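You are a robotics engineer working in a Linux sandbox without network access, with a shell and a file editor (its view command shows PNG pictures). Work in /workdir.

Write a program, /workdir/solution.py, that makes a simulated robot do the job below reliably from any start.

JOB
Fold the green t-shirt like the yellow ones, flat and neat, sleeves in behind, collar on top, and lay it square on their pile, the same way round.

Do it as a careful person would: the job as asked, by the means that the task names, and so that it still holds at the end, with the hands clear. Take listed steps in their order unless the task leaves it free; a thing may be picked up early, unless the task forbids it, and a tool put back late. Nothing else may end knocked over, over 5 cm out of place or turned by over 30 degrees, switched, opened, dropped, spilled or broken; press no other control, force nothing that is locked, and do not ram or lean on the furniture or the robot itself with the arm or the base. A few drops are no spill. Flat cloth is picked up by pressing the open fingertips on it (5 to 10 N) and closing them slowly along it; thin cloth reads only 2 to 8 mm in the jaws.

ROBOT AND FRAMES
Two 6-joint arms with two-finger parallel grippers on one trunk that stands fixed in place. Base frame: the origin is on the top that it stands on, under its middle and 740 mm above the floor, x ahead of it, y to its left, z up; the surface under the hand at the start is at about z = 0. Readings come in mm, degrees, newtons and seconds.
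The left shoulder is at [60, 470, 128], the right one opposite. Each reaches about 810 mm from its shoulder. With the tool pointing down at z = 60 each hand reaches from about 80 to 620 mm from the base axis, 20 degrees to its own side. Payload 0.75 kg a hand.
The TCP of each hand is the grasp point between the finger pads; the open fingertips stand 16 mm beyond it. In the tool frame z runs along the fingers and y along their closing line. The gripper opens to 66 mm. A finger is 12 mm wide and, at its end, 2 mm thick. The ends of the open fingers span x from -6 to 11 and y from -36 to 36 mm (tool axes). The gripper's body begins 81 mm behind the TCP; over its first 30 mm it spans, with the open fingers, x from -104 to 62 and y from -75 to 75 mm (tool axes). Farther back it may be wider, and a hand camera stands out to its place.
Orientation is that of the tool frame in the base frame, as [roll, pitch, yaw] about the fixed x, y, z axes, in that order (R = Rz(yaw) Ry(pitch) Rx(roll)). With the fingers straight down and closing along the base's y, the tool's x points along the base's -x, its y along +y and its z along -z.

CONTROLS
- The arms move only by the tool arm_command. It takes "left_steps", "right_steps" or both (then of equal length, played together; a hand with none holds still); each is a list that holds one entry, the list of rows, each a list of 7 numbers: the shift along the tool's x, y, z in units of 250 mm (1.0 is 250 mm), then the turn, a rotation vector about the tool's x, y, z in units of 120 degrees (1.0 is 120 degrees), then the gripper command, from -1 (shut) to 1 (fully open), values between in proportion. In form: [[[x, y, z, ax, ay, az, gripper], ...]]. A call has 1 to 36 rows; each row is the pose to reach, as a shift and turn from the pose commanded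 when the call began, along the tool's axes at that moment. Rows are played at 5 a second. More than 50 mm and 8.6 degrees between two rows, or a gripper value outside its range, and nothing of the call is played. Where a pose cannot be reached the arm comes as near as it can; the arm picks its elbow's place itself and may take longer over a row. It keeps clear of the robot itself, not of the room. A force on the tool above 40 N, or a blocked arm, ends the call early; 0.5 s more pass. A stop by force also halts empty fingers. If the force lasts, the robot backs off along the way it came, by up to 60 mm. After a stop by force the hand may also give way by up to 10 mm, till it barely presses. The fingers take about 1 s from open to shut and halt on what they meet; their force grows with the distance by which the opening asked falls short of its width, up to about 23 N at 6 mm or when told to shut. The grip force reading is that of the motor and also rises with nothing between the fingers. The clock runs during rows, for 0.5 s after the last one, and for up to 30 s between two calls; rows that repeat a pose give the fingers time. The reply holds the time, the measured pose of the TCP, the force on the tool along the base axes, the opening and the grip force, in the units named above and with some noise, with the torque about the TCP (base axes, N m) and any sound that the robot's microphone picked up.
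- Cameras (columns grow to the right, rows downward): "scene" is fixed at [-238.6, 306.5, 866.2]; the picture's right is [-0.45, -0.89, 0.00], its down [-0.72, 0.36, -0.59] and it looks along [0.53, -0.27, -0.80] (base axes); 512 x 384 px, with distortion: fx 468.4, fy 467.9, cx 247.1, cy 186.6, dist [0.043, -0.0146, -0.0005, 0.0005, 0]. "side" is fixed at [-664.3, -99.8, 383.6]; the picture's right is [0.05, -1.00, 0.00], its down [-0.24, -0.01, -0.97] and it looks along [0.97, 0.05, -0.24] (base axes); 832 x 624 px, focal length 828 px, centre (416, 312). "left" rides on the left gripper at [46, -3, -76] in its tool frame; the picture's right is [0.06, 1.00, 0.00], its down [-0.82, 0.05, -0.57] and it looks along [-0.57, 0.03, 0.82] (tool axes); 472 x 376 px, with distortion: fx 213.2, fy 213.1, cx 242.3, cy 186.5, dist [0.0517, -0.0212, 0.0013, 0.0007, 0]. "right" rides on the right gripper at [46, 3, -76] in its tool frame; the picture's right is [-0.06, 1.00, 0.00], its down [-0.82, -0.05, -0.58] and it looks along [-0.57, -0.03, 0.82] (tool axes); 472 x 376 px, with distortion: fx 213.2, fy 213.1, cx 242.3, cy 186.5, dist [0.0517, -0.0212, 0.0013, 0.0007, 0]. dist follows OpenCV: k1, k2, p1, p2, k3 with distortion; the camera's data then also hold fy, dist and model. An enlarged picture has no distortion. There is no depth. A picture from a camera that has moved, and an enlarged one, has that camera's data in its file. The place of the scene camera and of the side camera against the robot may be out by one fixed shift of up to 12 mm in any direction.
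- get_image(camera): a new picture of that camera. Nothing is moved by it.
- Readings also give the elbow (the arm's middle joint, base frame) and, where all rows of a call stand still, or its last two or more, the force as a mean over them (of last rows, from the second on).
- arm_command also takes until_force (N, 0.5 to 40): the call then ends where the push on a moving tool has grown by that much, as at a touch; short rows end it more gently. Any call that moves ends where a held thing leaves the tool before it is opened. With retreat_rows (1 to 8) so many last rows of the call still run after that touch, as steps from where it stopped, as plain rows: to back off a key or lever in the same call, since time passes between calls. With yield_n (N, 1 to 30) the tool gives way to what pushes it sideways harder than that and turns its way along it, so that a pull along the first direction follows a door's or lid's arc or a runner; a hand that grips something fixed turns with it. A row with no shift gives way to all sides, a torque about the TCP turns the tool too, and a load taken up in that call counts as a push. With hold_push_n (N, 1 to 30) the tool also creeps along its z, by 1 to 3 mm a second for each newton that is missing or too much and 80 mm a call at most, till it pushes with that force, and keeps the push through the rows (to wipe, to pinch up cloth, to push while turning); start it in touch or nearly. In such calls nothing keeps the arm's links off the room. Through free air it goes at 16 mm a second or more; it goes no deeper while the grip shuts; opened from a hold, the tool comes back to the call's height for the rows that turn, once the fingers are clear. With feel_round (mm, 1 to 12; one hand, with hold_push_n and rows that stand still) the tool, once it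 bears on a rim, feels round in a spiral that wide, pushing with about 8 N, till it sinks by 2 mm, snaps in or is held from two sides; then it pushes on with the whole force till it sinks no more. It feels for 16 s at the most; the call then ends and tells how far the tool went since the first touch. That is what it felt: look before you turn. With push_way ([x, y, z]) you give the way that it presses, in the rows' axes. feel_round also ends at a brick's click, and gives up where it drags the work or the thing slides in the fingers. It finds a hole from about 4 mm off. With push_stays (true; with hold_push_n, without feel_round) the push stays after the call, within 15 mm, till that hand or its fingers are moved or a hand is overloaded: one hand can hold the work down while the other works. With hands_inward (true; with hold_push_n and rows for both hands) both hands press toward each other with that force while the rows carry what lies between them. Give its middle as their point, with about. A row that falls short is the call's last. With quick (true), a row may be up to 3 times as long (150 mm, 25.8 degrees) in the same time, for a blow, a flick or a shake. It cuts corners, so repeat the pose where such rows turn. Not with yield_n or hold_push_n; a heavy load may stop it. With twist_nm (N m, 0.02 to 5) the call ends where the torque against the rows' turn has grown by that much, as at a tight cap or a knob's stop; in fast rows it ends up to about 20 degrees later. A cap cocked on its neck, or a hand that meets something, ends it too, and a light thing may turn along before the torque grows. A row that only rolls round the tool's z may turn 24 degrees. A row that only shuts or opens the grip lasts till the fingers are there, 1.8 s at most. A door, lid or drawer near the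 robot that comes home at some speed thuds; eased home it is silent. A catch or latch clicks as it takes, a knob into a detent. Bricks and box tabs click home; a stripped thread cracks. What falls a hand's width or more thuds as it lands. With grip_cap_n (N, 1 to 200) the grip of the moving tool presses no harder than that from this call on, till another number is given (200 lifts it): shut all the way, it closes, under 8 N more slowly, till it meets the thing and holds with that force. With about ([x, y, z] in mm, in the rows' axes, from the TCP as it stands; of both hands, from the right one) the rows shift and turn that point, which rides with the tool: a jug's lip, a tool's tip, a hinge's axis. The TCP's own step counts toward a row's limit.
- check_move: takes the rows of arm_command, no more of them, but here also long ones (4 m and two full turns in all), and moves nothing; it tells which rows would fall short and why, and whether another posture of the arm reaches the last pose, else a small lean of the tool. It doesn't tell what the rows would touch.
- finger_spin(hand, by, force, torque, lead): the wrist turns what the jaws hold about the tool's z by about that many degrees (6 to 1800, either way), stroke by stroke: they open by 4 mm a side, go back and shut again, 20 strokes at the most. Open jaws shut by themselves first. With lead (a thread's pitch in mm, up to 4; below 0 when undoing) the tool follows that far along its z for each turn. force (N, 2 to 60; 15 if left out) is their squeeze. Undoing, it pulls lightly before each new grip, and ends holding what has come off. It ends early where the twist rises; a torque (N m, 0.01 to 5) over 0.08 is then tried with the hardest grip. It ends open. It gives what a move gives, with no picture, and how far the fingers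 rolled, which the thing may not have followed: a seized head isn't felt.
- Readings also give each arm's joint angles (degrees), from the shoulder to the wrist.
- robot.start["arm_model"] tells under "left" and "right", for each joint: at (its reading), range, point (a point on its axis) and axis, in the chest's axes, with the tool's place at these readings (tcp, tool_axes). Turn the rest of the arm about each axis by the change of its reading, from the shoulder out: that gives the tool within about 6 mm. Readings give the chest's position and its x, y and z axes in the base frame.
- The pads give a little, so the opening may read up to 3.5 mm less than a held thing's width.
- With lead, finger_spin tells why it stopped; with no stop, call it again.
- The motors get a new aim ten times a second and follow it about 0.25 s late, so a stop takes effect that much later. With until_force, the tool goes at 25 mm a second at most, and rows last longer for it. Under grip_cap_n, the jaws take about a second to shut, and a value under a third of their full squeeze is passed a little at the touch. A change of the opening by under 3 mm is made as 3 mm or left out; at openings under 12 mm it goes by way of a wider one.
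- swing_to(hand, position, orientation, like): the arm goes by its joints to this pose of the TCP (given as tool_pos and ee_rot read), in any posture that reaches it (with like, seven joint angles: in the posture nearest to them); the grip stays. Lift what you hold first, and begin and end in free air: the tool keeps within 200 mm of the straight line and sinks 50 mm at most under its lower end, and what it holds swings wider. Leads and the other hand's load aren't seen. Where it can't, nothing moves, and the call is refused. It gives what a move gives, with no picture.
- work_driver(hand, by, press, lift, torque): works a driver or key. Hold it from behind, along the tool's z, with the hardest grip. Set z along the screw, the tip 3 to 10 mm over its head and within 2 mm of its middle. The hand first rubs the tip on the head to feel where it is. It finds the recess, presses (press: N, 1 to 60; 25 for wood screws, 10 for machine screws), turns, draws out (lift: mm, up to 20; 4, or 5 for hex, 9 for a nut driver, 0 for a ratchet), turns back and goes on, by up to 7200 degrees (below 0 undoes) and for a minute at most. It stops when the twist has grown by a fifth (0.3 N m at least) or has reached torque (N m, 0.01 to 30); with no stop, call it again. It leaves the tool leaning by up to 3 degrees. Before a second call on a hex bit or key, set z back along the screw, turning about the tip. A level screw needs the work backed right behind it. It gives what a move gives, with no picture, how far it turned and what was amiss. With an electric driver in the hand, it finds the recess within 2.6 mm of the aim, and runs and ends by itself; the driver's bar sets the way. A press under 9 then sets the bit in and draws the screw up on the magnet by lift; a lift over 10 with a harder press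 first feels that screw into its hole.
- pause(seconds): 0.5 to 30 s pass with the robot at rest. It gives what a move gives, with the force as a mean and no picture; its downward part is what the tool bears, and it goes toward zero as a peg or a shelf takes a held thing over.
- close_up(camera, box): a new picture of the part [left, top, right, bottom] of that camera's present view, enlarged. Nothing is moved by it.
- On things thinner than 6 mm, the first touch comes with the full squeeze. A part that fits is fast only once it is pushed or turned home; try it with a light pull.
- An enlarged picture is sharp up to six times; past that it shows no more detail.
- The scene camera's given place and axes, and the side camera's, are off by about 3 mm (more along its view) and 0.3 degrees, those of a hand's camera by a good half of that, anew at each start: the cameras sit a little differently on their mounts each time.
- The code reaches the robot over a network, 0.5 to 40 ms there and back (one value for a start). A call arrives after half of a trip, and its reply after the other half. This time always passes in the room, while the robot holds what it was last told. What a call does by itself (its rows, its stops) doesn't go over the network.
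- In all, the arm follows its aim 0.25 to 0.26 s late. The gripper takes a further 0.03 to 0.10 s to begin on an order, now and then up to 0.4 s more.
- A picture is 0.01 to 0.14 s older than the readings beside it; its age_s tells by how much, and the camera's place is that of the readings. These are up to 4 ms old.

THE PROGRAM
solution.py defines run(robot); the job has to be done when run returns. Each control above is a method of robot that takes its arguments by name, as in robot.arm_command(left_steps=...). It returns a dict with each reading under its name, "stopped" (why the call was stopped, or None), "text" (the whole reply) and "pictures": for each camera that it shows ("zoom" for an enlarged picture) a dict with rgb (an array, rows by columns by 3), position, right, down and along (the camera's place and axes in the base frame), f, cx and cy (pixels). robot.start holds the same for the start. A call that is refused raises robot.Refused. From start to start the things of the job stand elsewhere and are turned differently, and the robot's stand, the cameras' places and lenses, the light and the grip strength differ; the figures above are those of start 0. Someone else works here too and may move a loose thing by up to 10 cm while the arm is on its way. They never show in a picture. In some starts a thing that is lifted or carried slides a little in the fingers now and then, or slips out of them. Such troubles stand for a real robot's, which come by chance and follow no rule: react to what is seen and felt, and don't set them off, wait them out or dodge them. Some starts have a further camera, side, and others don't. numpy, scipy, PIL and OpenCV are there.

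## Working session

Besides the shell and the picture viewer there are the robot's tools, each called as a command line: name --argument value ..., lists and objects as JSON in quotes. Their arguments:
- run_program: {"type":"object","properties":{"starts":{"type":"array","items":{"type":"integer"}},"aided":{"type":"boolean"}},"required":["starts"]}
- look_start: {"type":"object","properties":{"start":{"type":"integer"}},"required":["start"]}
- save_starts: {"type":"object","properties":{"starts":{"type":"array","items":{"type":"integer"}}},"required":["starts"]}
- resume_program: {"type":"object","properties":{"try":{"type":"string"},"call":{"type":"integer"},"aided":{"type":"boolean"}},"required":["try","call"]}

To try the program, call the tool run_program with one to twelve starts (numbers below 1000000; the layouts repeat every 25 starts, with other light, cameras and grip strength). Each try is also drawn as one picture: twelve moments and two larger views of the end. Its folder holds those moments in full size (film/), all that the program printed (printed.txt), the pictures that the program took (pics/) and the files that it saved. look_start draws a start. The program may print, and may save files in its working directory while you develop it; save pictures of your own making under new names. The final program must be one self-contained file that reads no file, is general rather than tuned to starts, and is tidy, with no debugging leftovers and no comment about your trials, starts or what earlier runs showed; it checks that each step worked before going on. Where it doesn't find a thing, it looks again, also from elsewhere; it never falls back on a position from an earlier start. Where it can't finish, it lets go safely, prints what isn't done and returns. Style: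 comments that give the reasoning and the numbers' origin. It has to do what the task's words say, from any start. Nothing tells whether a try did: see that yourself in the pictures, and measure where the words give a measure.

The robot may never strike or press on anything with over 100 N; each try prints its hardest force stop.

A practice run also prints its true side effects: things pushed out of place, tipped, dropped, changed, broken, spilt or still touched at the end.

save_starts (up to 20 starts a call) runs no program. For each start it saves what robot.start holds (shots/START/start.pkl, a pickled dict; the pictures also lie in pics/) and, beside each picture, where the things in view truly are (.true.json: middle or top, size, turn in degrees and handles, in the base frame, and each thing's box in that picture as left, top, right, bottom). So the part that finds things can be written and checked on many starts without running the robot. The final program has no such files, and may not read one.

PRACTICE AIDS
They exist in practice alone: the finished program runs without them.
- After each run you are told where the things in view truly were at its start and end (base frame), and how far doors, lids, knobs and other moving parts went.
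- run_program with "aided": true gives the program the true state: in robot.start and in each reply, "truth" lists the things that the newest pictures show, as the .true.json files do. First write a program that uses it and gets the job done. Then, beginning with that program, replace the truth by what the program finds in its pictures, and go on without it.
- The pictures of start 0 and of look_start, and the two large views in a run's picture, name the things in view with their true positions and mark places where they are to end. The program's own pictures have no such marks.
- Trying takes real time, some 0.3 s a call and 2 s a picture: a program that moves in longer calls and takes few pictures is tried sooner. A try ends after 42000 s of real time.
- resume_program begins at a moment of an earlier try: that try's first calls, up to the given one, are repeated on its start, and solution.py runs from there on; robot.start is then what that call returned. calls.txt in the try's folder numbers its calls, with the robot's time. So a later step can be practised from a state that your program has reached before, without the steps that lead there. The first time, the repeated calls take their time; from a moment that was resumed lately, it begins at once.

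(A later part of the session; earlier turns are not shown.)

```bash
cd /workdir && cat dev/var6.py dev/hooks.py && cat src/g_skills.py
```

```text
# ---- variants
CAP = 7500
STARTS = [600, 601, 602, 603, 604, 615, 616, 617, 619, 622, 613, 609]
def fold_onto_pile(self, strip):
    pile = self.room.pile = Pile(self.look_at_pile(), self.room.pile)
    self.room.update([])
    length = 226; fold = strip.length - length - 6
    over = self.take_edges(strip, fold, STRIP, 14., 90., 34.)
    on_pile = Lie(pile.middle + 4 * unit(pile.heading), pile.heading)
    self.guide(over(strip, fold + 60, length + 25), step=30)
    self.carry(over(on_pile, length / 2 + 55, pile.top + length + 25))
    for short in range(0, 100, 15):
        with contextlib.suppress(Blocked):
            end = 15 + short - length / 2
            self.guide(over(on_pile, end + 30, pile.top + 32), over(on_pile, end, pile.top + 24), step=26)
            return self.release(*HANDS)
def variant():
    global CLOSING, EDGE_IN, WIDE, TILT, LIFT, HALF, TAPER
    k = STARTS.index(START) if START in STARTS else int(os.environ.get('K', 0))
    LIFT = (60., 95.)[k % 2]
    CLOSING, EDGE_IN, WIDE, TILT = ((0., 22., 66., 20.), (0., 19., 66., 35.), (90., 24., 46., 0.))[k % 3 if k < 9 else 0]
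    if k >= 10:
        HALF, TAPER = 81., 0.
        Folder.fold_in_half = lambda self, strip: strip
        Folder.stack = fold_onto_pile; trace(Folder, 'stack')
    log('VARIANT', k, 'lift', LIFT, 'stack', CLOSING, EDGE_IN, WIDE, TILT, 'half', HALF)
_demand = demand
def demand(condition, complaint):
    if not condition and STACK and STACK[-1] in ('fold_sides', 'tuck_hem', 'fold_in_half'): return log('WOULD FAIL', complaint)
    _demand(condition, complaint)
# ---- development hooks
import pickle, time, os, re, functools
np.set_printoptions(precision=0, suppress=True, linewidth=250)
LOG = open('log.txt', 'w'); T0 = time.time(); DEV = {'robot': None, 'n': 0, 'truth': None, 'depth': 0, 'folder': None}
_m = re.search(r'start(\d+)', os.getcwd()); START = int(_m.group(1)) if _m else 0
def log(*a): print(*a, file=LOG, flush=True)
def now(): return DEV['folder'].arms.reading['time'] if DEV['folder'] else 0
def note_truth(r):
    for t in r.get('truth') or []:
        if 'green' in t['name']: DEV['truth'] = t
        elif 'yellow' in t['name'] and t['centre'][2] > 25: DEV['pile'] = t
def tstr():
    t = DEV['truth']
    return '' if not t else f"corners {np.round(t['own_corners']).astype(int).tolist()} neck {np.round(t['neck']).astype(int).tolist()} open {t.get('lies_open')} top {t.get('top_z')}"
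class Spy:
    def __init__(s, robot): s.r = robot; s.start = robot.start; s.Refused = robot.Refused; s.calls = 0
    def arm_command(s, **k):
        if time.time() - T0 > CAP: raise TimeUp
        k.update(EXTRA); t = time.time(); r = s.r.arm_command(**k); s.calls += 1
        n = len(next(v for q, v in k.items() if q.endswith('steps'))[0])
        log('  ' * DEV['depth'] + f"#{s.calls} t={r['time']:.1f} rows {n} real {time.time() - t:.0f}", *(f"{h[0]} {np.round(r[h + '_tool_pos'])} w {r[h + '_gripper_width']} g {r[h + '_grip_force']} Fz {r[h + '_ft_force'][2]:.0f}" for h in HANDS if h + '_steps' in k), r['stopped'] or '')
        s.last = k; return r
    def get_image(s, camera):
        r = s.r.get_image(camera=camera); s.calls += 1; note_truth(r); return r
    def close_up(s, **k):
        s.calls += 1; return s.r.close_up(**k)
EXTRA = {}; CAP = 8000
class TimeUp(Exception): pass
def dump(tag, **k):
    f = DEV['folder']; DEV['n'] += 1
    pickle.dump(dict(tag=tag, t=now(), truth=DEV['truth'], pile=DEV.get('pile'), views=[dict(vars(v)) for v in f.views], **k), open(f"d{DEV['n']:03d}_{tag}.pkl", 'wb'))
def snap(tag):
    f = DEV['folder']; DEV['n'] += 1
    ims = [f.robot.get_image(camera=c)['pictures'][c]['rgb'] for c in ('scene', 'side') if c in f.robot.start['pictures']]
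    ims = [cv2.resize(i, (i.shape[1] * 624 // i.shape[0], 624)) for i in ims]
    cv2.imwrite(f"s{DEV['n']:03d}_{tag}.jpg", np.hstack(ims)[..., ::-1]); log('  ' * DEV['depth'] + f"SNAP {DEV['n']} {tag}", tstr())
STACK = []
def plain(v):
    if isinstance(v, Lie): return ('lie', v.origin, v.turn, getattr(v, 'rim', None), {k: getattr(v, k) for k in ('length', 'width', 'stray', 'miss') if hasattr(v, k)})
    if isinstance(v, (tuple, list)): return [plain(x) for x in v]
    if isinstance(v, np.ndarray) and v.size > 12: return v
    return v
def brief(v):
    if isinstance(v, Strip): return f'Strip({np.round(v.origin)},{v.turn:.1f},L{v.length:.0f} W{v.width:.0f} stray{v.stray:.0f})'
    if isinstance(v, Lie): return f'Lie({np.round(v.origin)},{v.turn:.1f},m{getattr(v, "miss", 0):.1f})'
    if isinstance(v, Pose): return f'P({np.round(v.tip)},y{v.yaw:.0f},l{np.round(v.lean)})'
    if isinstance(v, dict): return '{' + ','.join(f'{k}:{brief(x)}' for k, x in v.items()) + '}'
    if isinstance(v, (tuple, list)): return '(' + ','.join(brief(x) for x in v) + ')'
    if isinstance(v, np.ndarray): return str(np.round(v)) if v.size <= 12 else f'area {v.sum() * CELL ** 2:.0f}' if v.dtype == bool else f'abs50/90/max {np.percentile(abs(v), (50, 90, 100))}'
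    if isinstance(v, (float, np.floating)): return f'{v:.1f}'
    return 'fn' if callable(v) else type(v).__name__ if isinstance(v, View) else str(v)
STAGES = {'take_far_corners', 'lay_doubled', 'lay_by_hem', 'fold_sides', 'fold_in_half', 'stack', 'inspect'}
def save_state(name, args):
    f = DEV['folder']; A = f.arms
    if not hasattr(f, 'robot'): return
    room = dict(vars(f.room)); room['pile'] = dict(vars(f.room.pile))
    pickle.dump(dict(stage=name, t=now(), args=plain(args), errors=f.errors, room=room, views=[dict(vars(v)) for v in f.views], commanded=A.commanded, offsets=A.offsets,
                     pose={h: vars(p) for h, p in A.pose.items()}, reading={k: v for k, v in A.reading.items() if k != 'pictures'}), open(f'state{f.robot.calls:03d}_{name}.pkl', 'wb'))
def trace(cls, name, dumps=False):
    fn = getattr(cls, name)
    @functools.wraps(fn)
    def wrapped(self, *a, **k):
        if isinstance(self, Skills): DEV['folder'] = self
        if name in STAGES: save_state(name, a)
        log('  ' * DEV['depth'] + f'> {name}', brief(a), f't={now():.0f} real={time.time() - T0:.0f}'); DEV['depth'] += 1; STACK.append(name); out = None
        try:
            out = fn(self, *a, **k); return out
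        except Setback as e:
            if not getattr(e, 'seen', 0): e.seen = 1; log('  ' * DEV['depth'] + 'SETBACK', e)
            raise
        finally:
            DEV['depth'] -= 1; STACK.pop()
            if out is not None: log('  ' * DEV['depth'] + f'< {name}', brief(out))
            if dumps: dump(name, out=plain(out), args=[plain(x) for x in a if isinstance(x, (Lie, np.ndarray))], poses={h: vars(p) for h, p in DEV['folder'].arms.pose.items()})
    setattr(cls, name, wrapped)
for _n, _f in list(vars(Folder).items()):
    if callable(_f): trace(Folder, _n, _n in ('find_ends', 'find_strip', 'inspect'))
for _n in ('get_bearings', 'pinch', 'nip', 'release', 'guide', 'carry'): trace(Skills, _n, _n in ('get_bearings', 'pinch'))
_move = Arms.move
def _snapping_move(self, *legs, **k):
    try: return _move(self, *legs, **k)
    finally:
        if STACK and STACK[-1] in SNAP_IN or STACK and STACK[-1] == 'nip' and any(self.pose[h].opening == 0 and h in legs[-1] for h in HANDS) and 'step' in legs[-1]: snap([s for s in STACK if s not in ('guide', 'lay', 'pinch', 'lay_flat', 'hoist', 'take_edges')][-1]); log('  ' * DEV['depth'] + 'POSES', brief(self.pose), 'TIPS', *(np.round(self.tip(h)) for h in HANDS))
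Arms.move = _snapping_move
SNAP_IN = {'guide', 'release'}
_run = run
def run(robot):
    note_truth(robot.start); variant()
    try: _run(Spy(robot))
    except TimeUp: log('TIME UP')
    snap('end'); f = DEV['folder']; log('PILE', vars(f.room.pile), DEV.get('pile')); log('END', now(), time.time() - T0, DEV['truth'])
def variant(): pass


# -------------------------------------------------------------------- skills
# Fingertips (x, y, z), yaw and lean of the right hand; the left one mirrors it. The tour shows
# wall and table from varied wrist angles, for the calibration. From the first lookout a hand sees
# the table under it and, between its fingers, the middle; from the second it sees the middle whole.
TOUR = [(380, -170, 190, 45, 0), (330, -130, 160, 75, 20), (190, -210, 280, 140, 0),
        (190, -220, 290, 65, 0), (350, -300, 290, -5, 0), (340, -230, 300, 40, 0)]
LOOKOUTS = [(380, -300, 330, 90, 0), (380, -240, 350, 90, 22)]
# The leans to choose from for a hand that holds cloth; x is away from its shoulder.
LEANS = np.array([(0, 0)] + [size * unit(way) for size in range(15, 110, 15)
                             for way in range(0, 360, 30) if size <= 60 or unit(way)[0] > .4])
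CLOTH = 4.       # thickness of the shirt lying flat, back and front together
PRESS = 5.       # at 400 mm from its shoulder an arm gives 1.5 N a mm, so this presses with about 8 N
JAWS = 30.       # opening for a pinch: it takes in a corner and little else
ROOMY = 25.      # a gap that leaves room for the arms' lag and for the cameras' error


def mirrored(hand, x, y, z, yaw, lean):
    return Pose((x, -y * SIDE[hand], z), -yaw * SIDE[hand], lean * unit(-yaw * SIDE[hand]))


def green_mask(views, height=CLOTH):
    """The map of the shirt. A hand that hides a part of it may cut it into patches, a hand's width apart."""
    mask = largest(fuse(views, greenness, height) > 0, share=.1)
    demand(mask.sum() * CELL ** 2 > 50 ** 2, 'the green shirt is not in view')
    return mask & (signed_distance(largest(mask)) < 250)


def crowding(gap):
    """The cost of a gap: nothing where it is roomy, steeply more as it closes."""
    return (np.maximum(ROOMY - gap, 0) / 8) ** 2 + 10 * np.maximum(3 - gap, 0)


class Skills:
    """Looking, pinching, carrying and letting go."""

    def __init__(self, robot):
        self.robot, self.arms, self.errors = robot, Arms(robot), {}
        self.room, self.views, self.starts = None, [], 0

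    def pictures(self, *cameras):
        views = []
        for camera in cameras:
            picture = self.robot.get_image(camera=camera)['pictures'][camera]
            views.append(View(camera, picture, self.arms.reading))
            if camera in self.errors:
                views[-1].correct(self.errors[camera])
        return views

    def enlarged(self, view, points):
        """An enlarged picture of these points, by a camera that still is where it took that view."""
        uv = view.pixels(points)
        box = np.r_[uv.min(0), uv.max(0)]
        if (box < 0).any() or (box[2:] > view.rgb.shape[1::-1]).any():
            return []
        picture = self.robot.close_up(camera=view.camera, box=[int(edge) for edge in box])['pictures']['zoom']
        zoom = View(view.camera, picture, self.arms.reading)
        zoom.correct(self.errors[view.camera])
        return [zoom]

    def go(self, poses):
        """Take empty hands to poses: straight, or by a detour, or one after the other.

        The still row at the end lets the arms settle, for a picture is older than its readings.
        """
        now = {h: self.arms.pose[h] for h in poses}
        up = {h: p.moved(z=max(120 - p.tip[2], 0)) for h, p in now.items()}
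        ahead = {h: p.but(tip=np.maximum(p.tip, (240, -np.inf, 200))) for h, p in now.items()}
        back = {h: p.moved(-110 * unit(azimuth(h, p.tip))) for h, p in up.items()}
        routes = [[up, poses], [up, ahead, poses], [back, poses]]
        routes += [[{h: via[h]} for h in order for via in (detour, poses)]
                   for detour in (up, ahead, back) for order in itertools.permutations(poses)]
        for route in routes:
            with contextlib.suppress(Blocked):
                return self.arms.move(*route, poses)
        raise Blocked('a hand finds no free way')

    def view_from(self, poses):
        self.go(poses)
        return self.pictures(*poses)

    def get_bearings(self):
        """Calibrate the hands and their cameras, and find wall, basket and pile."""
        views = []
        for stop in TOUR + LOOKOUTS:
            views += self.view_from({h: mirrored(h, *stop) for h in HANDS})
        views += self.pictures('scene')
        # The wall stands about a finger's width behind the table's edge.
        errors, agreeing = calibrate(views, far_edge(views) + 15)
        if agreeing < 100:
            raise Setback('the cameras do not agree with each other')
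        self.errors = errors
        self.arms.offsets = {h: errors[h][6:] for h in HANDS}
        self.room = self.arms.room = Room(views)
        self.views = views

    def free_hands(self):
        return [h for h in HANDS if self.arms.pose[h].opening > 0]

    def rest(self, *hands):
        home = {h: mirrored(h, *LOOKOUTS[0]) for h in hands}
        self.go({h: p for h, p in home.items() if norm(p.tip - self.arms.pose[h].tip) > 1})

    def survey(self):
        """Look at the table with the free hands."""
        hands = self.free_hands()
        self.rest(*hands)
        self.views = self.pictures('scene', *hands)
        self.views += self.view_from({h: mirrored(h, *LOOKOUTS[1]) for h in hands})

    def look_at(self, hand, xy, distance=330.):
        """A picture that has this point amid its clear band, as steep as the arm can make it."""
        yaw = azimuth(hand, xy)
        for lean in range(0, 60, 5):
            # The camera is 92 mm behind the fingertips and 46 mm beside them; the band
            # above the fingers has its middle 10 degrees ahead of the tool's axis.
            camera = at(xy, 0) - distance * tool_axes(yaw, (lean + 10) * unit(yaw))[:, 2]
            pose = Pose(camera + tool_axes(yaw, lean * unit(yaw)) @ (-46, 0, 92), yaw, lean * unit(yaw))
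            if self.arms.joints_for(hand, pose, 0) is not None:
                with contextlib.suppress(Blocked):
                    return self.view_from({hand: pose})
        return []

    def postures(self, hand, tip, yaw, opening, tilt):
        """Poses in which to pinch at tip, as (cost, pose, body), best first.

        The jaws should close across yaw. Leaning about their closing line keeps both tips on the
        cloth and adds reach; turning off yaw does too, and both make room for the other hand.
        With a tilt, the fingers point so far toward the other hand, and the outer one is lower.
        """
        found, straight = [], azimuth(hand, tip)
        for turn, lean, less in itertools.product(range(-180, 180, 15), range(-30, 60, 10), {0, tilt / 3, tilt / 1.5}):
            off, twist = wrap(turn, 180), wrap(yaw + turn - straight)
            if abs(twist) > 150 or abs(off) > (15 if tilt else 60):
                continue
            inward = (tilt - less) * unit(yaw + off - 90 * SIDE[hand])
            pose = Pose(tip, straight + twist, lean * unit(straight + twist) + inward, opening)
            joints = [self.arms.joints_for(hand, pose.moved(z=z), 0) for z in (20, -10)]
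            if all(q is not None for q in joints):
                balls = body(hand, joints[1] + self.arms.offsets[hand])
                cost = (off / 20) ** 2 + (lean / 25) ** 2 + (twist / 100) ** 2 + (less / 8) ** 2
                found.append((cost + crowding(self.room.clearance(balls) + 10), pose, balls))
        if not found:
            raise Blocked(f'the {hand} hand cannot reach {np.round(tip)}')
        return sorted(found, key=lambda option: option[0])[:30]

    def aim(self, finders, jaws, height, tilt, doubt):
        """The best poses for the finders' points that keep the two hands clear of each other."""
        mask = green_mask(self.views, height)
        found = {h: find(mask) for h, find in finders.items()}
        options = [self.postures(h, at(found[h][0], self.room.ground(found[h][0], doubt)), found[h][1], jaws, tilt)
                   if h in found else [(0, None, self.arms.body(h))] for h in HANDS]
        pair = min(itertools.product(*options),
                   key=lambda p: p[0][0] + p[1][0] + crowding(gap_between(p[0][2], p[1][2])))
        return {h: option[1] for h, option in zip(HANDS, pair) if h in found}

    def pinch(self, finders, jaws=JAWS, height=CLOTH, tilt=0.):
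        """Pinch the cloth. A finder (one for each hand) gives a point and a yaw from the shirt's map."""
        for harder, doubt in ((1, 0), (1.5, 15), (2, 15)):
            # A last look from close by sharpens the aim, and shows if the shirt was moved meanwhile.
            planned = self.aim(finders, jaws, height, tilt, doubt)
            self.views += self.view_from({h: p.moved(-1.8 * p.lean, 130, opening=OPEN)
                                          for h, p in planned.items()})
            self.nip(self.aim(finders, jaws, height, tilt, doubt), PRESS * harder, max(16, height + 8))
            finders = {h: find for h, find in finders.items() if not self.arms.holds(h)}
            if not finders:
                return
            self.release(*finders)
            self.survey()
        raise Setback('the cloth could not be pinched')

    def nip(self, poses, press, hover):
        """Press the open fingertips on the cloth, shut them along it and lift it a little."""
        arms = self.arms
        # Of tilted jaws, one tip is lower than their middle by this much, until they shut.
        dips = {h: p.opening / 2 * abs(tool_axes(p.yaw, p.lean)[2, 1]) for h, p in poses.items()}
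        poses = {h: p.moved(z=dips[h]) for h, p in poses.items()}
        arms.move({h: p.moved(z=55) for h, p in poses.items()},
                  {'step': 20, **{h: p.moved(z=hover) for h, p in poses.items()}})
        # Friction holds each hand some millimetres off its aim, and will do so again on the way down.
        lags = {h: np.clip(arms.tip(h) - arms.pose[h].tip, (-8, -8, -2), (8, 8, 14)) for h in poses}
        poses = {h: p.but(tip=p.tip - lags[h]) for h, p in poses.items()}
        arms.move({'step': 9, **poses})
        # A longer arm is softer; a short one already presses enough where it has touched.
        give = {h: np.interp(norm((p.tip - SHOULDER[h])[:2]), (250, 400, 800), (0, 1, 2)) for h, p in poses.items()}
        poses = {h: p.but(tip=at(p.tip, arms.tip(h)[2] - lags[h][2] - press * give[h])) for h, p in poses.items()}
        shut = {h: p.moved(z=-max(dips[h] - CLOTH - 2, 0), opening=0) for h, p in poses.items()}
        legs = [poses, {'step': 2, **shut}, shut]
        for _ in range(3):
            try:
                return arms.move(*legs, {'step': 15, **{h: p.moved(z=40) for h, p in shut.items()}})
            except Setback as stop:
                if 'passed its limit' in str(stop):    # go on from where that hand has eased off to
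                    shut.update({h: p.but(tip=arms.tip(h) - (0, 0, 2)) for h, p in shut.items() if h in str(stop)})
                    legs = [shut, shut]
                elif 'left the tool' in str(stop):    # so it seems when a pleat gives way between the jaws
                    legs = [shut] * (len(legs) > 1)
                else:
                    raise

    def leanings(self, hand, pose):
        """The leans with which a hand reaches a pose: the poses, their costs and their bodies."""
        found = []
        for lean in placed(LEANS, 0, azimuth(hand, pose.tip)):
            q = self.arms.joints_for(hand, pose.but(lean=lean), 0)
            if q is not None:
                balls = body(hand, q + self.arms.offsets[hand])
                cost = (norm(lean) / 35) ** 2 + (q[3] / 70) ** 2 + crowding(self.room.clearance(balls))
                found.append((pose.but(lean=lean), cost, balls))
        if not found:
            raise Blocked(f'the {hand} hand cannot reach {pose.tip.round()}')
        return list(zip(*found))

    def path_through(self, stations):
        """Poses at most 150 mm apart through the stations. The jaws turn as the cloth does."""
        def facing(tips):
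            return heading(tips[L] - tips[R]) if len(tips) == 2 else azimuth(*next(iter(tips.items())))

        path = [{h: self.arms.pose[h] for h in stations[0]}]
        for station in stations:
            start = {h: p.tip for h, p in path[-1].items()}
            count = 1 + int(max(norm(station[h] - start[h]) for h in start) / 150)
            for part in np.arange(1, count + 1) / count:
                tips = {h: start[h] + part * (station[h] - start[h]) for h in start}
                turn = wrap(facing(tips) - facing({h: p.tip for h, p in path[-1].items()}))
                # The wrist rolls 175 degrees either way; leaning may use up the last 35 of them.
                path.append({h: p.but(tip=tips[h], yaw=np.clip(p.yaw + turn, azimuth(h, tips[h]) - 140,
                                                               azimuth(h, tips[h]) + 140))
                             for h, p in path[-1].items()})
        return path[1:]

    def guide(self, *stations, step=40.):
        """Take the held cloth through stations (hand -> fingertips), and check that it is still held.

        Each hand in turn gets the cheapest smooth run of leans that keeps it clear of the other.
        """
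        hands, path = list(stations[0]), self.path_through(stations)
        options = {h: [self.leanings(h, poses[h]) for poses in path] for h in hands}
        bodies = {h: [None if h in hands else self.arms.body(h)] * len(path) for h in HANDS}
        for hand in hands + hands[:-1]:
            total, leans, came_from = np.zeros(1), [self.arms.pose[hand].lean], []
            for (poses, costs, balls), other in zip(options[hand], bodies[OTHER[hand]]):
                before, leans = leans, np.array([p.lean for p in poses])
                steps = total + (norm(leans[:, None] - before) / 22) ** 2
                came_from.append(steps.argmin(1))
                total = steps.min(1) + costs + [crowding(gap_between(b, other)) if other else 0 for b in balls]
            best = total.argmin()
            for n in reversed(range(len(path))):
                path[n][hand], _, bodies[hand][n] = (column[best] for column in options[hand][n])
                best = came_from[n][best]
        self.arms.move(*path, step=step)
        for hand in hands:
            if not self.arms.holds(hand):
                raise Setback(f'the {hand} hand has lost the cloth')

    def carry(self, aims):
        """Take both hands up to the aims, rising first so that the cloth is not dragged over things.

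        They turn about their middle, and keep the cloth as taut all the way as it is to be there.
        """
        now, stations = {h: self.arms.pose[h].tip for h in HANDS}, []
        middles = np.array([(tips[L] + tips[R])[:2] / 2 for tips in (now, aims)])
        spans = np.array([(tips[L] - tips[R])[:2] for tips in (now, aims)])
        turn = wrap(heading(spans[1]) - heading(spans[0]))
        for part, rise in ((.1, .35), (.35, .75), (.7, .95), (1, 1)):
            middle = middles[0] + part * (middles[1] - middles[0])
            z = {h: now[h][2] + rise * (aims[h] - now[h])[2] for h in HANDS}
            half = unit(heading(spans[0]) + part * turn) * np.sqrt(norm(spans[1]) ** 2 - (z[L] - z[R]) ** 2) / 2
            stations.append({h: at(middle + SIDE[h] * half, z[h]) for h in HANDS})
        self.guide(*stations, step=45)

    def release(self, *hands):
        """Make up for the way that friction has cost, open, and rise slowly so that the cloth drops off."""
        arms = self.arms
        lags = {h: np.clip(arms.pose[h].tip - arms.tip(h), -8, 8)[:2] for h in hands}
        if len(hands) == 2:    # what the taut cloth holds them back by is no lag
            across = unit(heading(arms.pose[L].tip - arms.pose[R].tip))
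            lags = {h: lags[h] - across * (across @ (lags[h] - lags[OTHER[h]])) / 2 for h in hands}
        there = {h: arms.pose[h].moved(lags[h]) for h in hands}
        opened = {h: p.but(opening=max(JAWS, p.opening)) for h, p in there.items()}
        arms.move(there, opened, {'step': 20, **{h: p.moved(-.5 * p.lean, 40) for h, p in opened.items()}})
```

```bash
cd /workdir && cat src/a_head.py src/b_kin.py src/c_arms.py src/h_shirt.py
```

```text
"""Fold the green t-shirt like the yellow ones and lay it on their pile.

Units: mm, degrees, base frame.
"""
import contextlib
import itertools

import cv2
import numpy as np
from scipy import ndimage, optimize, special
from scipy.spatial.transform import Rotation as Rot

HANDS = L, R = 'left', 'right'
SIDE, OTHER = {L: 1, R: -1}, {L: R, R: L}


class Setback(Exception):
    """A step did not work; the shirt has to be looked at anew."""


class Blocked(Setback):
    """A move was not begun, because it is out of reach or its way is not free."""


def demand(condition, complaint):
    if not condition:
        raise Setback(complaint)


def unit(degrees):
    return np.array([np.cos(np.radians(degrees)), np.sin(np.radians(degrees))])


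def heading(v):
    return float(np.degrees(np.arctan2(v[1], v[0])))


def wrap(degrees, period=360):
    return (degrees + period / 2) % period - period / 2


def norm(v):
    return np.linalg.norm(v, axis=-1)


def at(xy, z):
    return np.array([xy[0], xy[1], z], float)


def placed(points, origin, turn):
    """Plane points, turned about zero and then shifted to origin."""
    c, s = unit(turn)
    return np.asarray(points, float) @ np.array([[c, s], [-s, c]]) + origin


def along(points, spacing=8.):
    """Evenly spread points on a line through the given ones."""
    return np.vstack([np.linspace(a, b, int(norm(np.subtract(b, a)) / spacing) + 1, endpoint=False)
                      for a, b in zip(points, points[1:])])


class Lie:
    """How a thing lies: the origin and heading of its own frame on the table."""

    def __init__(self, origin, turn):
        self.origin, self.turn = origin, turn

    def world(self, points):
        return placed(points, self.origin, self.turn)

    def own(self, points):
        return placed(points - self.origin, 0, -self.turn)

# ---------------------------------------------------------------- kinematics
# Lengths and joint ranges are those of robot.start["arm_model"]. The upper arm is bent, so the
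# line from shoulder to elbow leans 11.3 degrees more than the shoulder joint reads.
SHOULDER = {h: np.array([60., 470. * SIDE[h], 128.]) for h in HANDS}
UPPER_ARM, FOREARM, HAND, CRANK = 305.9, 300., 200., 11.3
# The elbow is kept 20 degrees short of straight, where the arm would crawl.
JOINT_MIN = np.array([-175, -104, 22, -175, -105, -175])
JOINT_MAX = np.array([175, 70, 178, 175, 126, 175])
OPEN, FINGERTIP = 66., 16.    # full opening; how far the fingertips stand beyond the TCP


def rot_y(degrees):
    c, s = unit(degrees)
    return np.array([[c, 0, s], [0, 1, 0], [-s, 0, c]])


def rot_z(degrees):
    c, s = unit(degrees)
    return np.array([[c, -s, 0], [s, c, 0], [0, 0, 1]])


def forward(hand, q):
    """TCP and tool axes (as columns) at the joint angles q."""
    base = rot_z(q[0])
    fore = base @ rot_y(q[1] + q[2])
    axes = fore @ rot_z(q[3]) @ rot_y(q[4]) @ rot_z(q[5])
    elbow = SHOULDER[hand] + UPPER_ARM * (base @ rot_y(q[1] + CRANK))[:, 2]
    return elbow + FOREARM * fore[:, 2] + HAND * axes[:, 2], axes


def inverse(hand, pos, axes):
    """Joint angles (elbow up) for a pose of the TCP, or None where it is out of reach."""
    wrist = pos - HAND * axes[:, 2] - SHOULDER[hand]
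    out = np.hypot(wrist[0], wrist[1])
    span = np.hypot(out, wrist[2])
    if not 60 < span < UPPER_ARM + FOREARM:
        return None
    at_shoulder = np.arccos((UPPER_ARM ** 2 + span ** 2 - FOREARM ** 2) / (2 * UPPER_ARM * span))
    at_elbow = np.arccos((UPPER_ARM ** 2 + FOREARM ** 2 - span ** 2) / (2 * UPPER_ARM * FOREARM))
    q0 = heading(wrist)
    q1 = np.degrees(np.arctan2(out, wrist[2]) - at_shoulder) - CRANK
    q2 = 180 - np.degrees(at_elbow) + CRANK
    rest = (rot_z(q0) @ rot_y(q1 + q2)).T @ axes
    q3 = wrap(heading(rest[:2, 2]), 180)
    rest = rot_z(q3).T @ rest
    return np.array([q0, q1, q2, q3, heading(rest[[2, 0], 2]), heading(rest[1, [1, 0]])])


def in_reach(q):
    """Whether these joint angles exist and keep 2 degrees off the stops."""
    return q is not None and min((q - JOINT_MIN).min(), (JOINT_MAX - q).min()) > 2


def joint_angles(hand, reading):
    """The six moving joints as forward() counts them; the left arm's rolls read mirrored."""
    q = np.array(reading[hand + '_joint angles'], float)[[0, 1, 3, 4, 5, 6]]
    q[[0, 3, 5]] *= -SIDE[hand]
    return q


def azimuth(hand, pos):
    return heading(np.subtract(pos[:2], SHOULDER[hand][:2]))


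def turned(axes, rotvec_degrees):
    return cv2.Rodrigues(np.radians(np.float64(rotvec_degrees)))[0] @ axes


def tool_axes(yaw, lean=(0, 0)):
    """Fingers down and closing across the heading yaw, then leant by so many degrees to x and y."""
    return turned(rot_z(yaw) @ rot_y(180), (lean[1], -lean[0], 0))

# -------------------------------------------------------------------- moving
GRIP = 20.    # N; asked for as a force, the grip is as firm on a thin wad as on a thick one


class Pose:
    """Where a hand's fingertips are to be, its yaw and lean (see tool_axes), and its opening."""

    def __init__(self, tip, yaw, lean=(0, 0), opening=OPEN):
        self.tip, self.lean = np.array(tip, float), np.array(lean, float)
        self.yaw, self.opening = yaw, opening

    def but(self, **changes):
        return Pose(**{**vars(self), **changes})

    def moved(self, xy=(0, 0), z=0., **changes):
        return self.but(tip=self.tip + at(xy, z), **changes)

    def toward(self, other, part):
        return Pose(**{k: v + (vars(other)[k] - v) * part for k, v in vars(self).items()})


class Arms:
    """Moves the hands through poses of the base frame and keeps track of what was commanded."""

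    def __init__(self, robot):
        self.robot, self.reading = robot, robot.start
        self.offsets, self.room = {h: np.zeros(6) for h in HANDS}, None
        self.commanded = {h: self.read_pose(h) for h in HANDS}
        self.pose = {h: Pose(self.tip(h), heading(-self.commanded[h][1][:2, 0]), opening=self.width(h))
                     for h in HANDS}

    def read_pose(self, hand):
        return (np.array(self.reading[hand + '_tool_pos'], float),
                Rot.from_euler('xyz', self.reading[hand + '_ee_rot'], degrees=True).as_matrix())

    def tip(self, hand):
        """Where the fingertips truly are: the reading, corrected by the joints' offsets."""
        q = joint_angles(hand, self.reading)
        tcp, axes = forward(hand, q + self.offsets[hand])
        return self.read_pose(hand)[0] + tcp - forward(hand, q)[0] + FINGERTIP * axes[:, 2]

    def width(self, hand):
        return self.reading[hand + '_gripper_width']

    def holds(self, hand):
        """Empty jaws shut to 0.0; the thinnest pinch of cloth reads over a millimetre."""
        return self.pose[hand].opening == 0 and self.width(hand) > 0.6

    def body(self, hand):
        return body(hand, joint_angles(hand, self.reading) + self.offsets[hand])

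    def clearance(self, bodies):
        gaps = [self.room.clearance(balls) for balls in bodies.values()] if self.room else []
        return min([gap_between(*bodies.values())] + gaps)

    def joints_for(self, hand, pose, most_tilt=130):
        """Joint readings for a pose. High or far poses are reached by tilting the tool outward."""
        upright, across = tool_axes(pose.yaw, pose.lean), at(unit(azimuth(hand, pose.tip) - 90), 0)
        swing = turned(np.eye(3), 3 * across)
        axes = upright
        for _ in range(0, most_tilt + 1, 3):
            q = inverse(hand, pose.tip - FINGERTIP * axes[:, 2], axes)
            if q is not None and in_reach(q - self.offsets[hand]):
                return q - self.offsets[hand]
            axes = swing @ axes
        return None

    def move(self, *legs, step=45.):
        """Go through the legs (hand -> Pose; 'step' -> mm a row) on straight lines, both hands at once."""
        hands = [h for h in HANDS if any(h in leg for leg in legs)]
        if not hands:
            return
        now, aims = dict(self.pose), []
        for leg in legs:
            end = {h: leg.get(h, now[h]) for h in hands}
            count = max(max(norm(end[h].tip - now[h].tip) / leg.get('step', step),
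                            norm(at(end[h].lean - now[h].lean, end[h].yaw - now[h].yaw)) / 7.5)
                        for h in hands)
            count = max(int(np.ceil(count)), 1)
            aims += [{h: now[h].toward(end[h], k / count) for h in hands} for k in range(1, count + 1)]
            now = end
        rows = self.rows_for(aims)
        for first in range(0, len(rows), 36):
            self.play(rows[first:first + 36])

    def rows_for(self, aims):
        """hand -> (TCP, axes, Pose) for each row, with rows added where a step would be too long."""
        rows, last = [], dict(self.commanded)
        bodies = {h: self.body(h) for h in HANDS}
        # A hand that is already too close to something may still move away from it.
        least = min(self.clearance(bodies) - 5, -5)
        for aim in aims:
            goal = {}
            for hand, pose in aim.items():
                q = self.joints_for(hand, pose)
                if q is None:
                    raise Blocked(f'the {hand} hand cannot reach {pose.tip.round()}')
                goal[hand], bodies[hand] = forward(hand, q), body(hand, q + self.offsets[hand])
            if self.clearance(bodies) < least:
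                raise Blocked('the way of a hand is not free')
            shift = {h: goal[h][0] - last[h][0] for h in aim}
            turn = {h: Rot.from_matrix(goal[h][1] @ last[h][1].T).as_rotvec(degrees=True) for h in aim}
            count = 1 + int(max(max(norm(shift[h]) / 49.5, norm(turn[h]) / 8.5) for h in aim))
            for part in np.arange(1, count + 1) / count:
                rows.append({h: (last[h][0] + part * shift[h], turned(last[h][1], part * turn[h]), aim[h])
                             for h in aim})
            last = goal
        return rows

    def play(self, rows):
        steps = {}
        for hand in rows[0]:
            origin, frame = self.commanded[hand]
            steps[hand + '_steps'] = [[
                [*map(float, frame.T @ (pos - origin) / 250),
                 *map(float, Rot.from_matrix(frame.T @ axes).as_rotvec(degrees=True) / 120),
                 float(np.clip(2 * pose.opening / OPEN - 1, -1, 1))]
                for pos, axes, pose in (row[hand] for row in rows)]]
        self.reading = self.robot.arm_command(**steps, grip_cap_n=GRIP)
        # Lag and friction leave a hand up to 30 mm off its aim; more than that is a row that fell short.
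        short = ('out of reach' in self.reading['text']
                 or max(norm(self.read_pose(h)[0] - rows[-1][h][0]) for h in rows[0]) > 45)
        if not (self.reading['stopped'] or short):
            for hand, (pos, axes, pose) in rows[-1].items():
                self.commanded[hand], self.pose[hand] = (pos, axes), pose
            return
        reached = min(rows, key=lambda row: sum(norm(self.read_pose(h)[0] - row[h][0]) for h in row))
        for hand in reached:
            self.commanded[hand] = self.read_pose(hand)
            self.pose[hand] = reached[hand][2].but(tip=self.tip(hand))
        raise Setback(self.reading['stopped'] or 'a hand fell short of its aim')


# ----------------------------------------------------------------- the shirt
# Its own frame: a runs from the hem to the collar, b to the left of that. The left half of its
# outline was measured on the shirt lying flat.
HEM, ARMPIT, CUFF, SLEEVE = np.array([(0., 156.), (250., 156.), (238., 197.), (312., 247.)])
SEAM, COLLAR_TIP, NAPE = np.array([(380., 152.), (423., 52.), (411., 20.)])
MIRROR = np.array([1, -1])
INSET = 14.    # an edge or corner is pinched this far in
# Stretches of the outline by which the shirt is recognised. Each has the cloth on its right.
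HEM_RIM = np.array([(120, -HEM[1]), HEM * MIRROR, HEM, (120, HEM[1])])
NECK_RIM = np.array([(400, 105), COLLAR_TIP, NAPE, NAPE * MIRROR, COLLAR_TIP * MIRROR, (400, -105)])
SLEEVE_RIM = np.vstack([CUFF, SLEEVE, SEAM, NECK_RIM[1:-1]])
FITS = 4.8    # mm; a rim that is there is missed by less on average, the best other place by more
PLAIN = .2    # see neckline(): the front's seam scores 0.3 and more, the back 0.17 at most


def other_side(rim):
    return rim[::-1] * MIRROR


def below_shoulder(b):
    """The point to pinch on the shoulder line, so far from the shirt's middle."""
    return np.array([np.interp(b, (COLLAR_TIP[1], SEAM[1]), (COLLAR_TIP[0], SEAM[0])) - INSET - 1, b])


HEM_HOLD, SHOULDER_HOLD = HEM + (INSET, -INSET), below_shoulder(142)


def probes(rim):
    """Points 5 mm outside and inside of a rim, and their signed distances from the cloth's edge."""
    points = along(rim)
    ahead = np.diff(np.vstack([points, rim[-1]]), axis=0)
    outward = placed(ahead / norm(ahead)[:, None], 0, 90)
    return np.vstack([points + 5 * outward, points - 5 * outward]), np.repeat((5, -5), len(points))


class Match(Lie):
    """The lie, near a given one, that puts a rim on the mask's outline; miss is its mean miss in mm."""

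    def __init__(self, mask, rim, near):
        distance, (points, expected) = signed_distance(mask), probes(rim)
        middle = points.mean(0)

        def misses(x):
            return lookup(distance, placed(points - middle, x[:2], x[2] / 2)) - expected

        x = np.r_[near.world(middle), near.turn * 2]    # a degree moves the rim by about 2 mm
        for scale in (15, 3):
            x = optimize.least_squares(misses, x, loss='cauchy', f_scale=scale, diff_step=1e-3).x
        super().__init__(placed(-middle, x[:2], x[2] / 2), wrap(x[2] / 2))
        self.rim, self.miss = rim, np.minimum(abs(misses(x)), 20).mean()

    def finder(self, point, yaw=0.):
        """A finder for this point of the shirt's own frame; it keeps the point INSET inside the edge."""
        def find(mask):
            now = Match(mask, self.rim, self)
            if now.miss > max(self.miss, FITS) + 2:
                raise Setback('the shirt no longer lies as it did')
            line = spots(abs(signed_distance(mask) + INSET) < .6 * CELL)
            return line[norm(line - now.world(point)).argmin()], now.turn + yaw
        return find


def recognise(mask, rims, facing):
    """The best match of one of these rims with the collar roughly toward facing, or None if none fits."""
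    distance, outline, options = signed_distance(mask), outline_of(mask), []
    for rim in rims:
        (points, expected), anchor = probes(rim), rim[len(rim) // 2]
        for turn in facing + np.arange(-55, 56, 5):
            found = lookup(distance, outline[:, None] + placed(points[::3] - anchor, 0, turn))
            miss = np.minimum(abs(found - expected[::3]), 20).mean(1)
            options.append((miss.min(), rim, Lie(outline[miss.argmin()] - placed(anchor, 0, turn), turn)))
    options.sort(key=lambda option: option[0])
    match = min((Match(mask, rim, lie) for _, rim, lie in options[:4]), key=lambda match: match.miss)
    return match if match.miss < FITS else None


def corner_toward(direction, near, radius, inset=INSET):
    """A finder for the cloth's outermost corner toward a heading, within radius of a point."""
    def find(mask):
        points, outline = spots(mask), outline_of(mask)
        close = outline[norm(outline - near) < radius]
        demand(len(close) > 7, 'a corner of the shirt is not where it should be')
        reach = close @ unit(direction)
        tip = close[(reach > reach.max() - CELL) & (norm(close - close[reach.argmax()]) < 12)].mean(0)
        outward = heading(tip - points[norm(points - tip) < 30].mean(0))
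        return tip - inset * unit(outward), outward
    return find


def edges(mask, lie, stations):
    """The least and the greatest b of the cloth at each of these values of a."""
    across = np.arange(-300., 300)
    on = lookup(np.float32(mask), lie.world(plane(stations, across, 0)[..., :2])) > .5
    return across[on.argmax(1)], across[::-1][on[:, ::-1].argmax(1)]


class Strip(Lie):
    """The shirt with its sides folded in, from its lower end (a = 0) to the collar's tips (a = length).

    stray is how far anything sticks out beyond its sides or its lower end.
    """

    def __init__(self, mask, turn):
        mask = largest(mask)
        points = spots(mask)
        super().__init__(points.mean(0), turn + wrap(cv2.minAreaRect(np.float32(points))[2] - turn, 90))
        across = np.arange(-65., 66, 5)
        for _ in range(2):
            lower, upper = edges(mask, Lie(self.origin, self.turn - 90), across)
            stations = np.arange(np.median(lower) + 15, upper.max() - 40, 5)    # short of the round corners
            right, left = edges(mask, self, stations)
            # One regression for the slant of both sides and of the lower end.
            run = np.r_[np.tile(stations - stations.mean(), 2), across]
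            slope = run @ np.r_[right, left, lower] / (run @ run)
            self.origin = self.world((stations.mean(), np.median(right + left) / 2))
            self.turn += np.degrees(np.arctan(slope))
        self.origin = self.world((np.median(lower) - stations.mean(), 0))
        self.length, self.width = upper.max() - np.median(lower), np.median(left - right)
        a, b = self.own(points).T
        self.stray = max(abs(b).max() - self.width / 2, -a.min())

    def finder(self, a, side, inset, yaw):
        """A finder for a point by the left (side 1) or the right edge. The strip follows what it sees."""
        def find(mask):
            now = Strip(mask, self.turn)
            if abs(now.length - self.length) < 20:
                self.origin, self.turn = now.origin, now.turn
            edge = np.median(edges(mask, self, a + np.arange(-30, 11, 10))[side > 0])
            return self.world((a, edge - side * inset)), self.turn + yaw
        return find


def neckline(view, lie, height):
    """How plainly the front's neckline shows in an enlarged view, and how far left of lie's axis it is.

    Its seam is a thin dark U, 45 to 70 mm deep; the back has only a shallow band. U-shaped arcs of
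    all such sizes are tried, and the darkest is compared with an average one.
    """
    grid = plane(np.arange(320., 440, .5), np.arange(-100., 100, .5), height)
    grid[..., :2] = lie.world(grid[..., :2])
    rgb, seen = view.sample(grid)
    light = cv2.GaussianBlur(np.log(rgb[..., 1] + 10), (0, 0), 1.2)
    dark = cv2.morphologyEx(light, cv2.MORPH_BLACKHAT, cv2.getStructuringElement(cv2.MORPH_ELLIPSE, (15, 15)))
    dark = cv2.dilate(dark * seen, np.ones((5, 5), np.uint8))
    across = np.sin(np.linspace(-1.1, 1.1, 25))
    low, middle, half, power = (values.reshape(-1, 1) for values in np.meshgrid(
        np.arange(350, 382, 2), np.arange(-36, 37, 2), np.arange(38, 56, 3), (2, 2.6, 3.4)))
    a, b = low + 55 * abs(across) ** power, middle + half * across
    darkness = np.median(dark[np.int32(2 * (a - 320)), np.int32(2 * (b + 100))], axis=1)
    return darkness.max() - np.median(darkness), middle[darkness.argmax(), 0]
```

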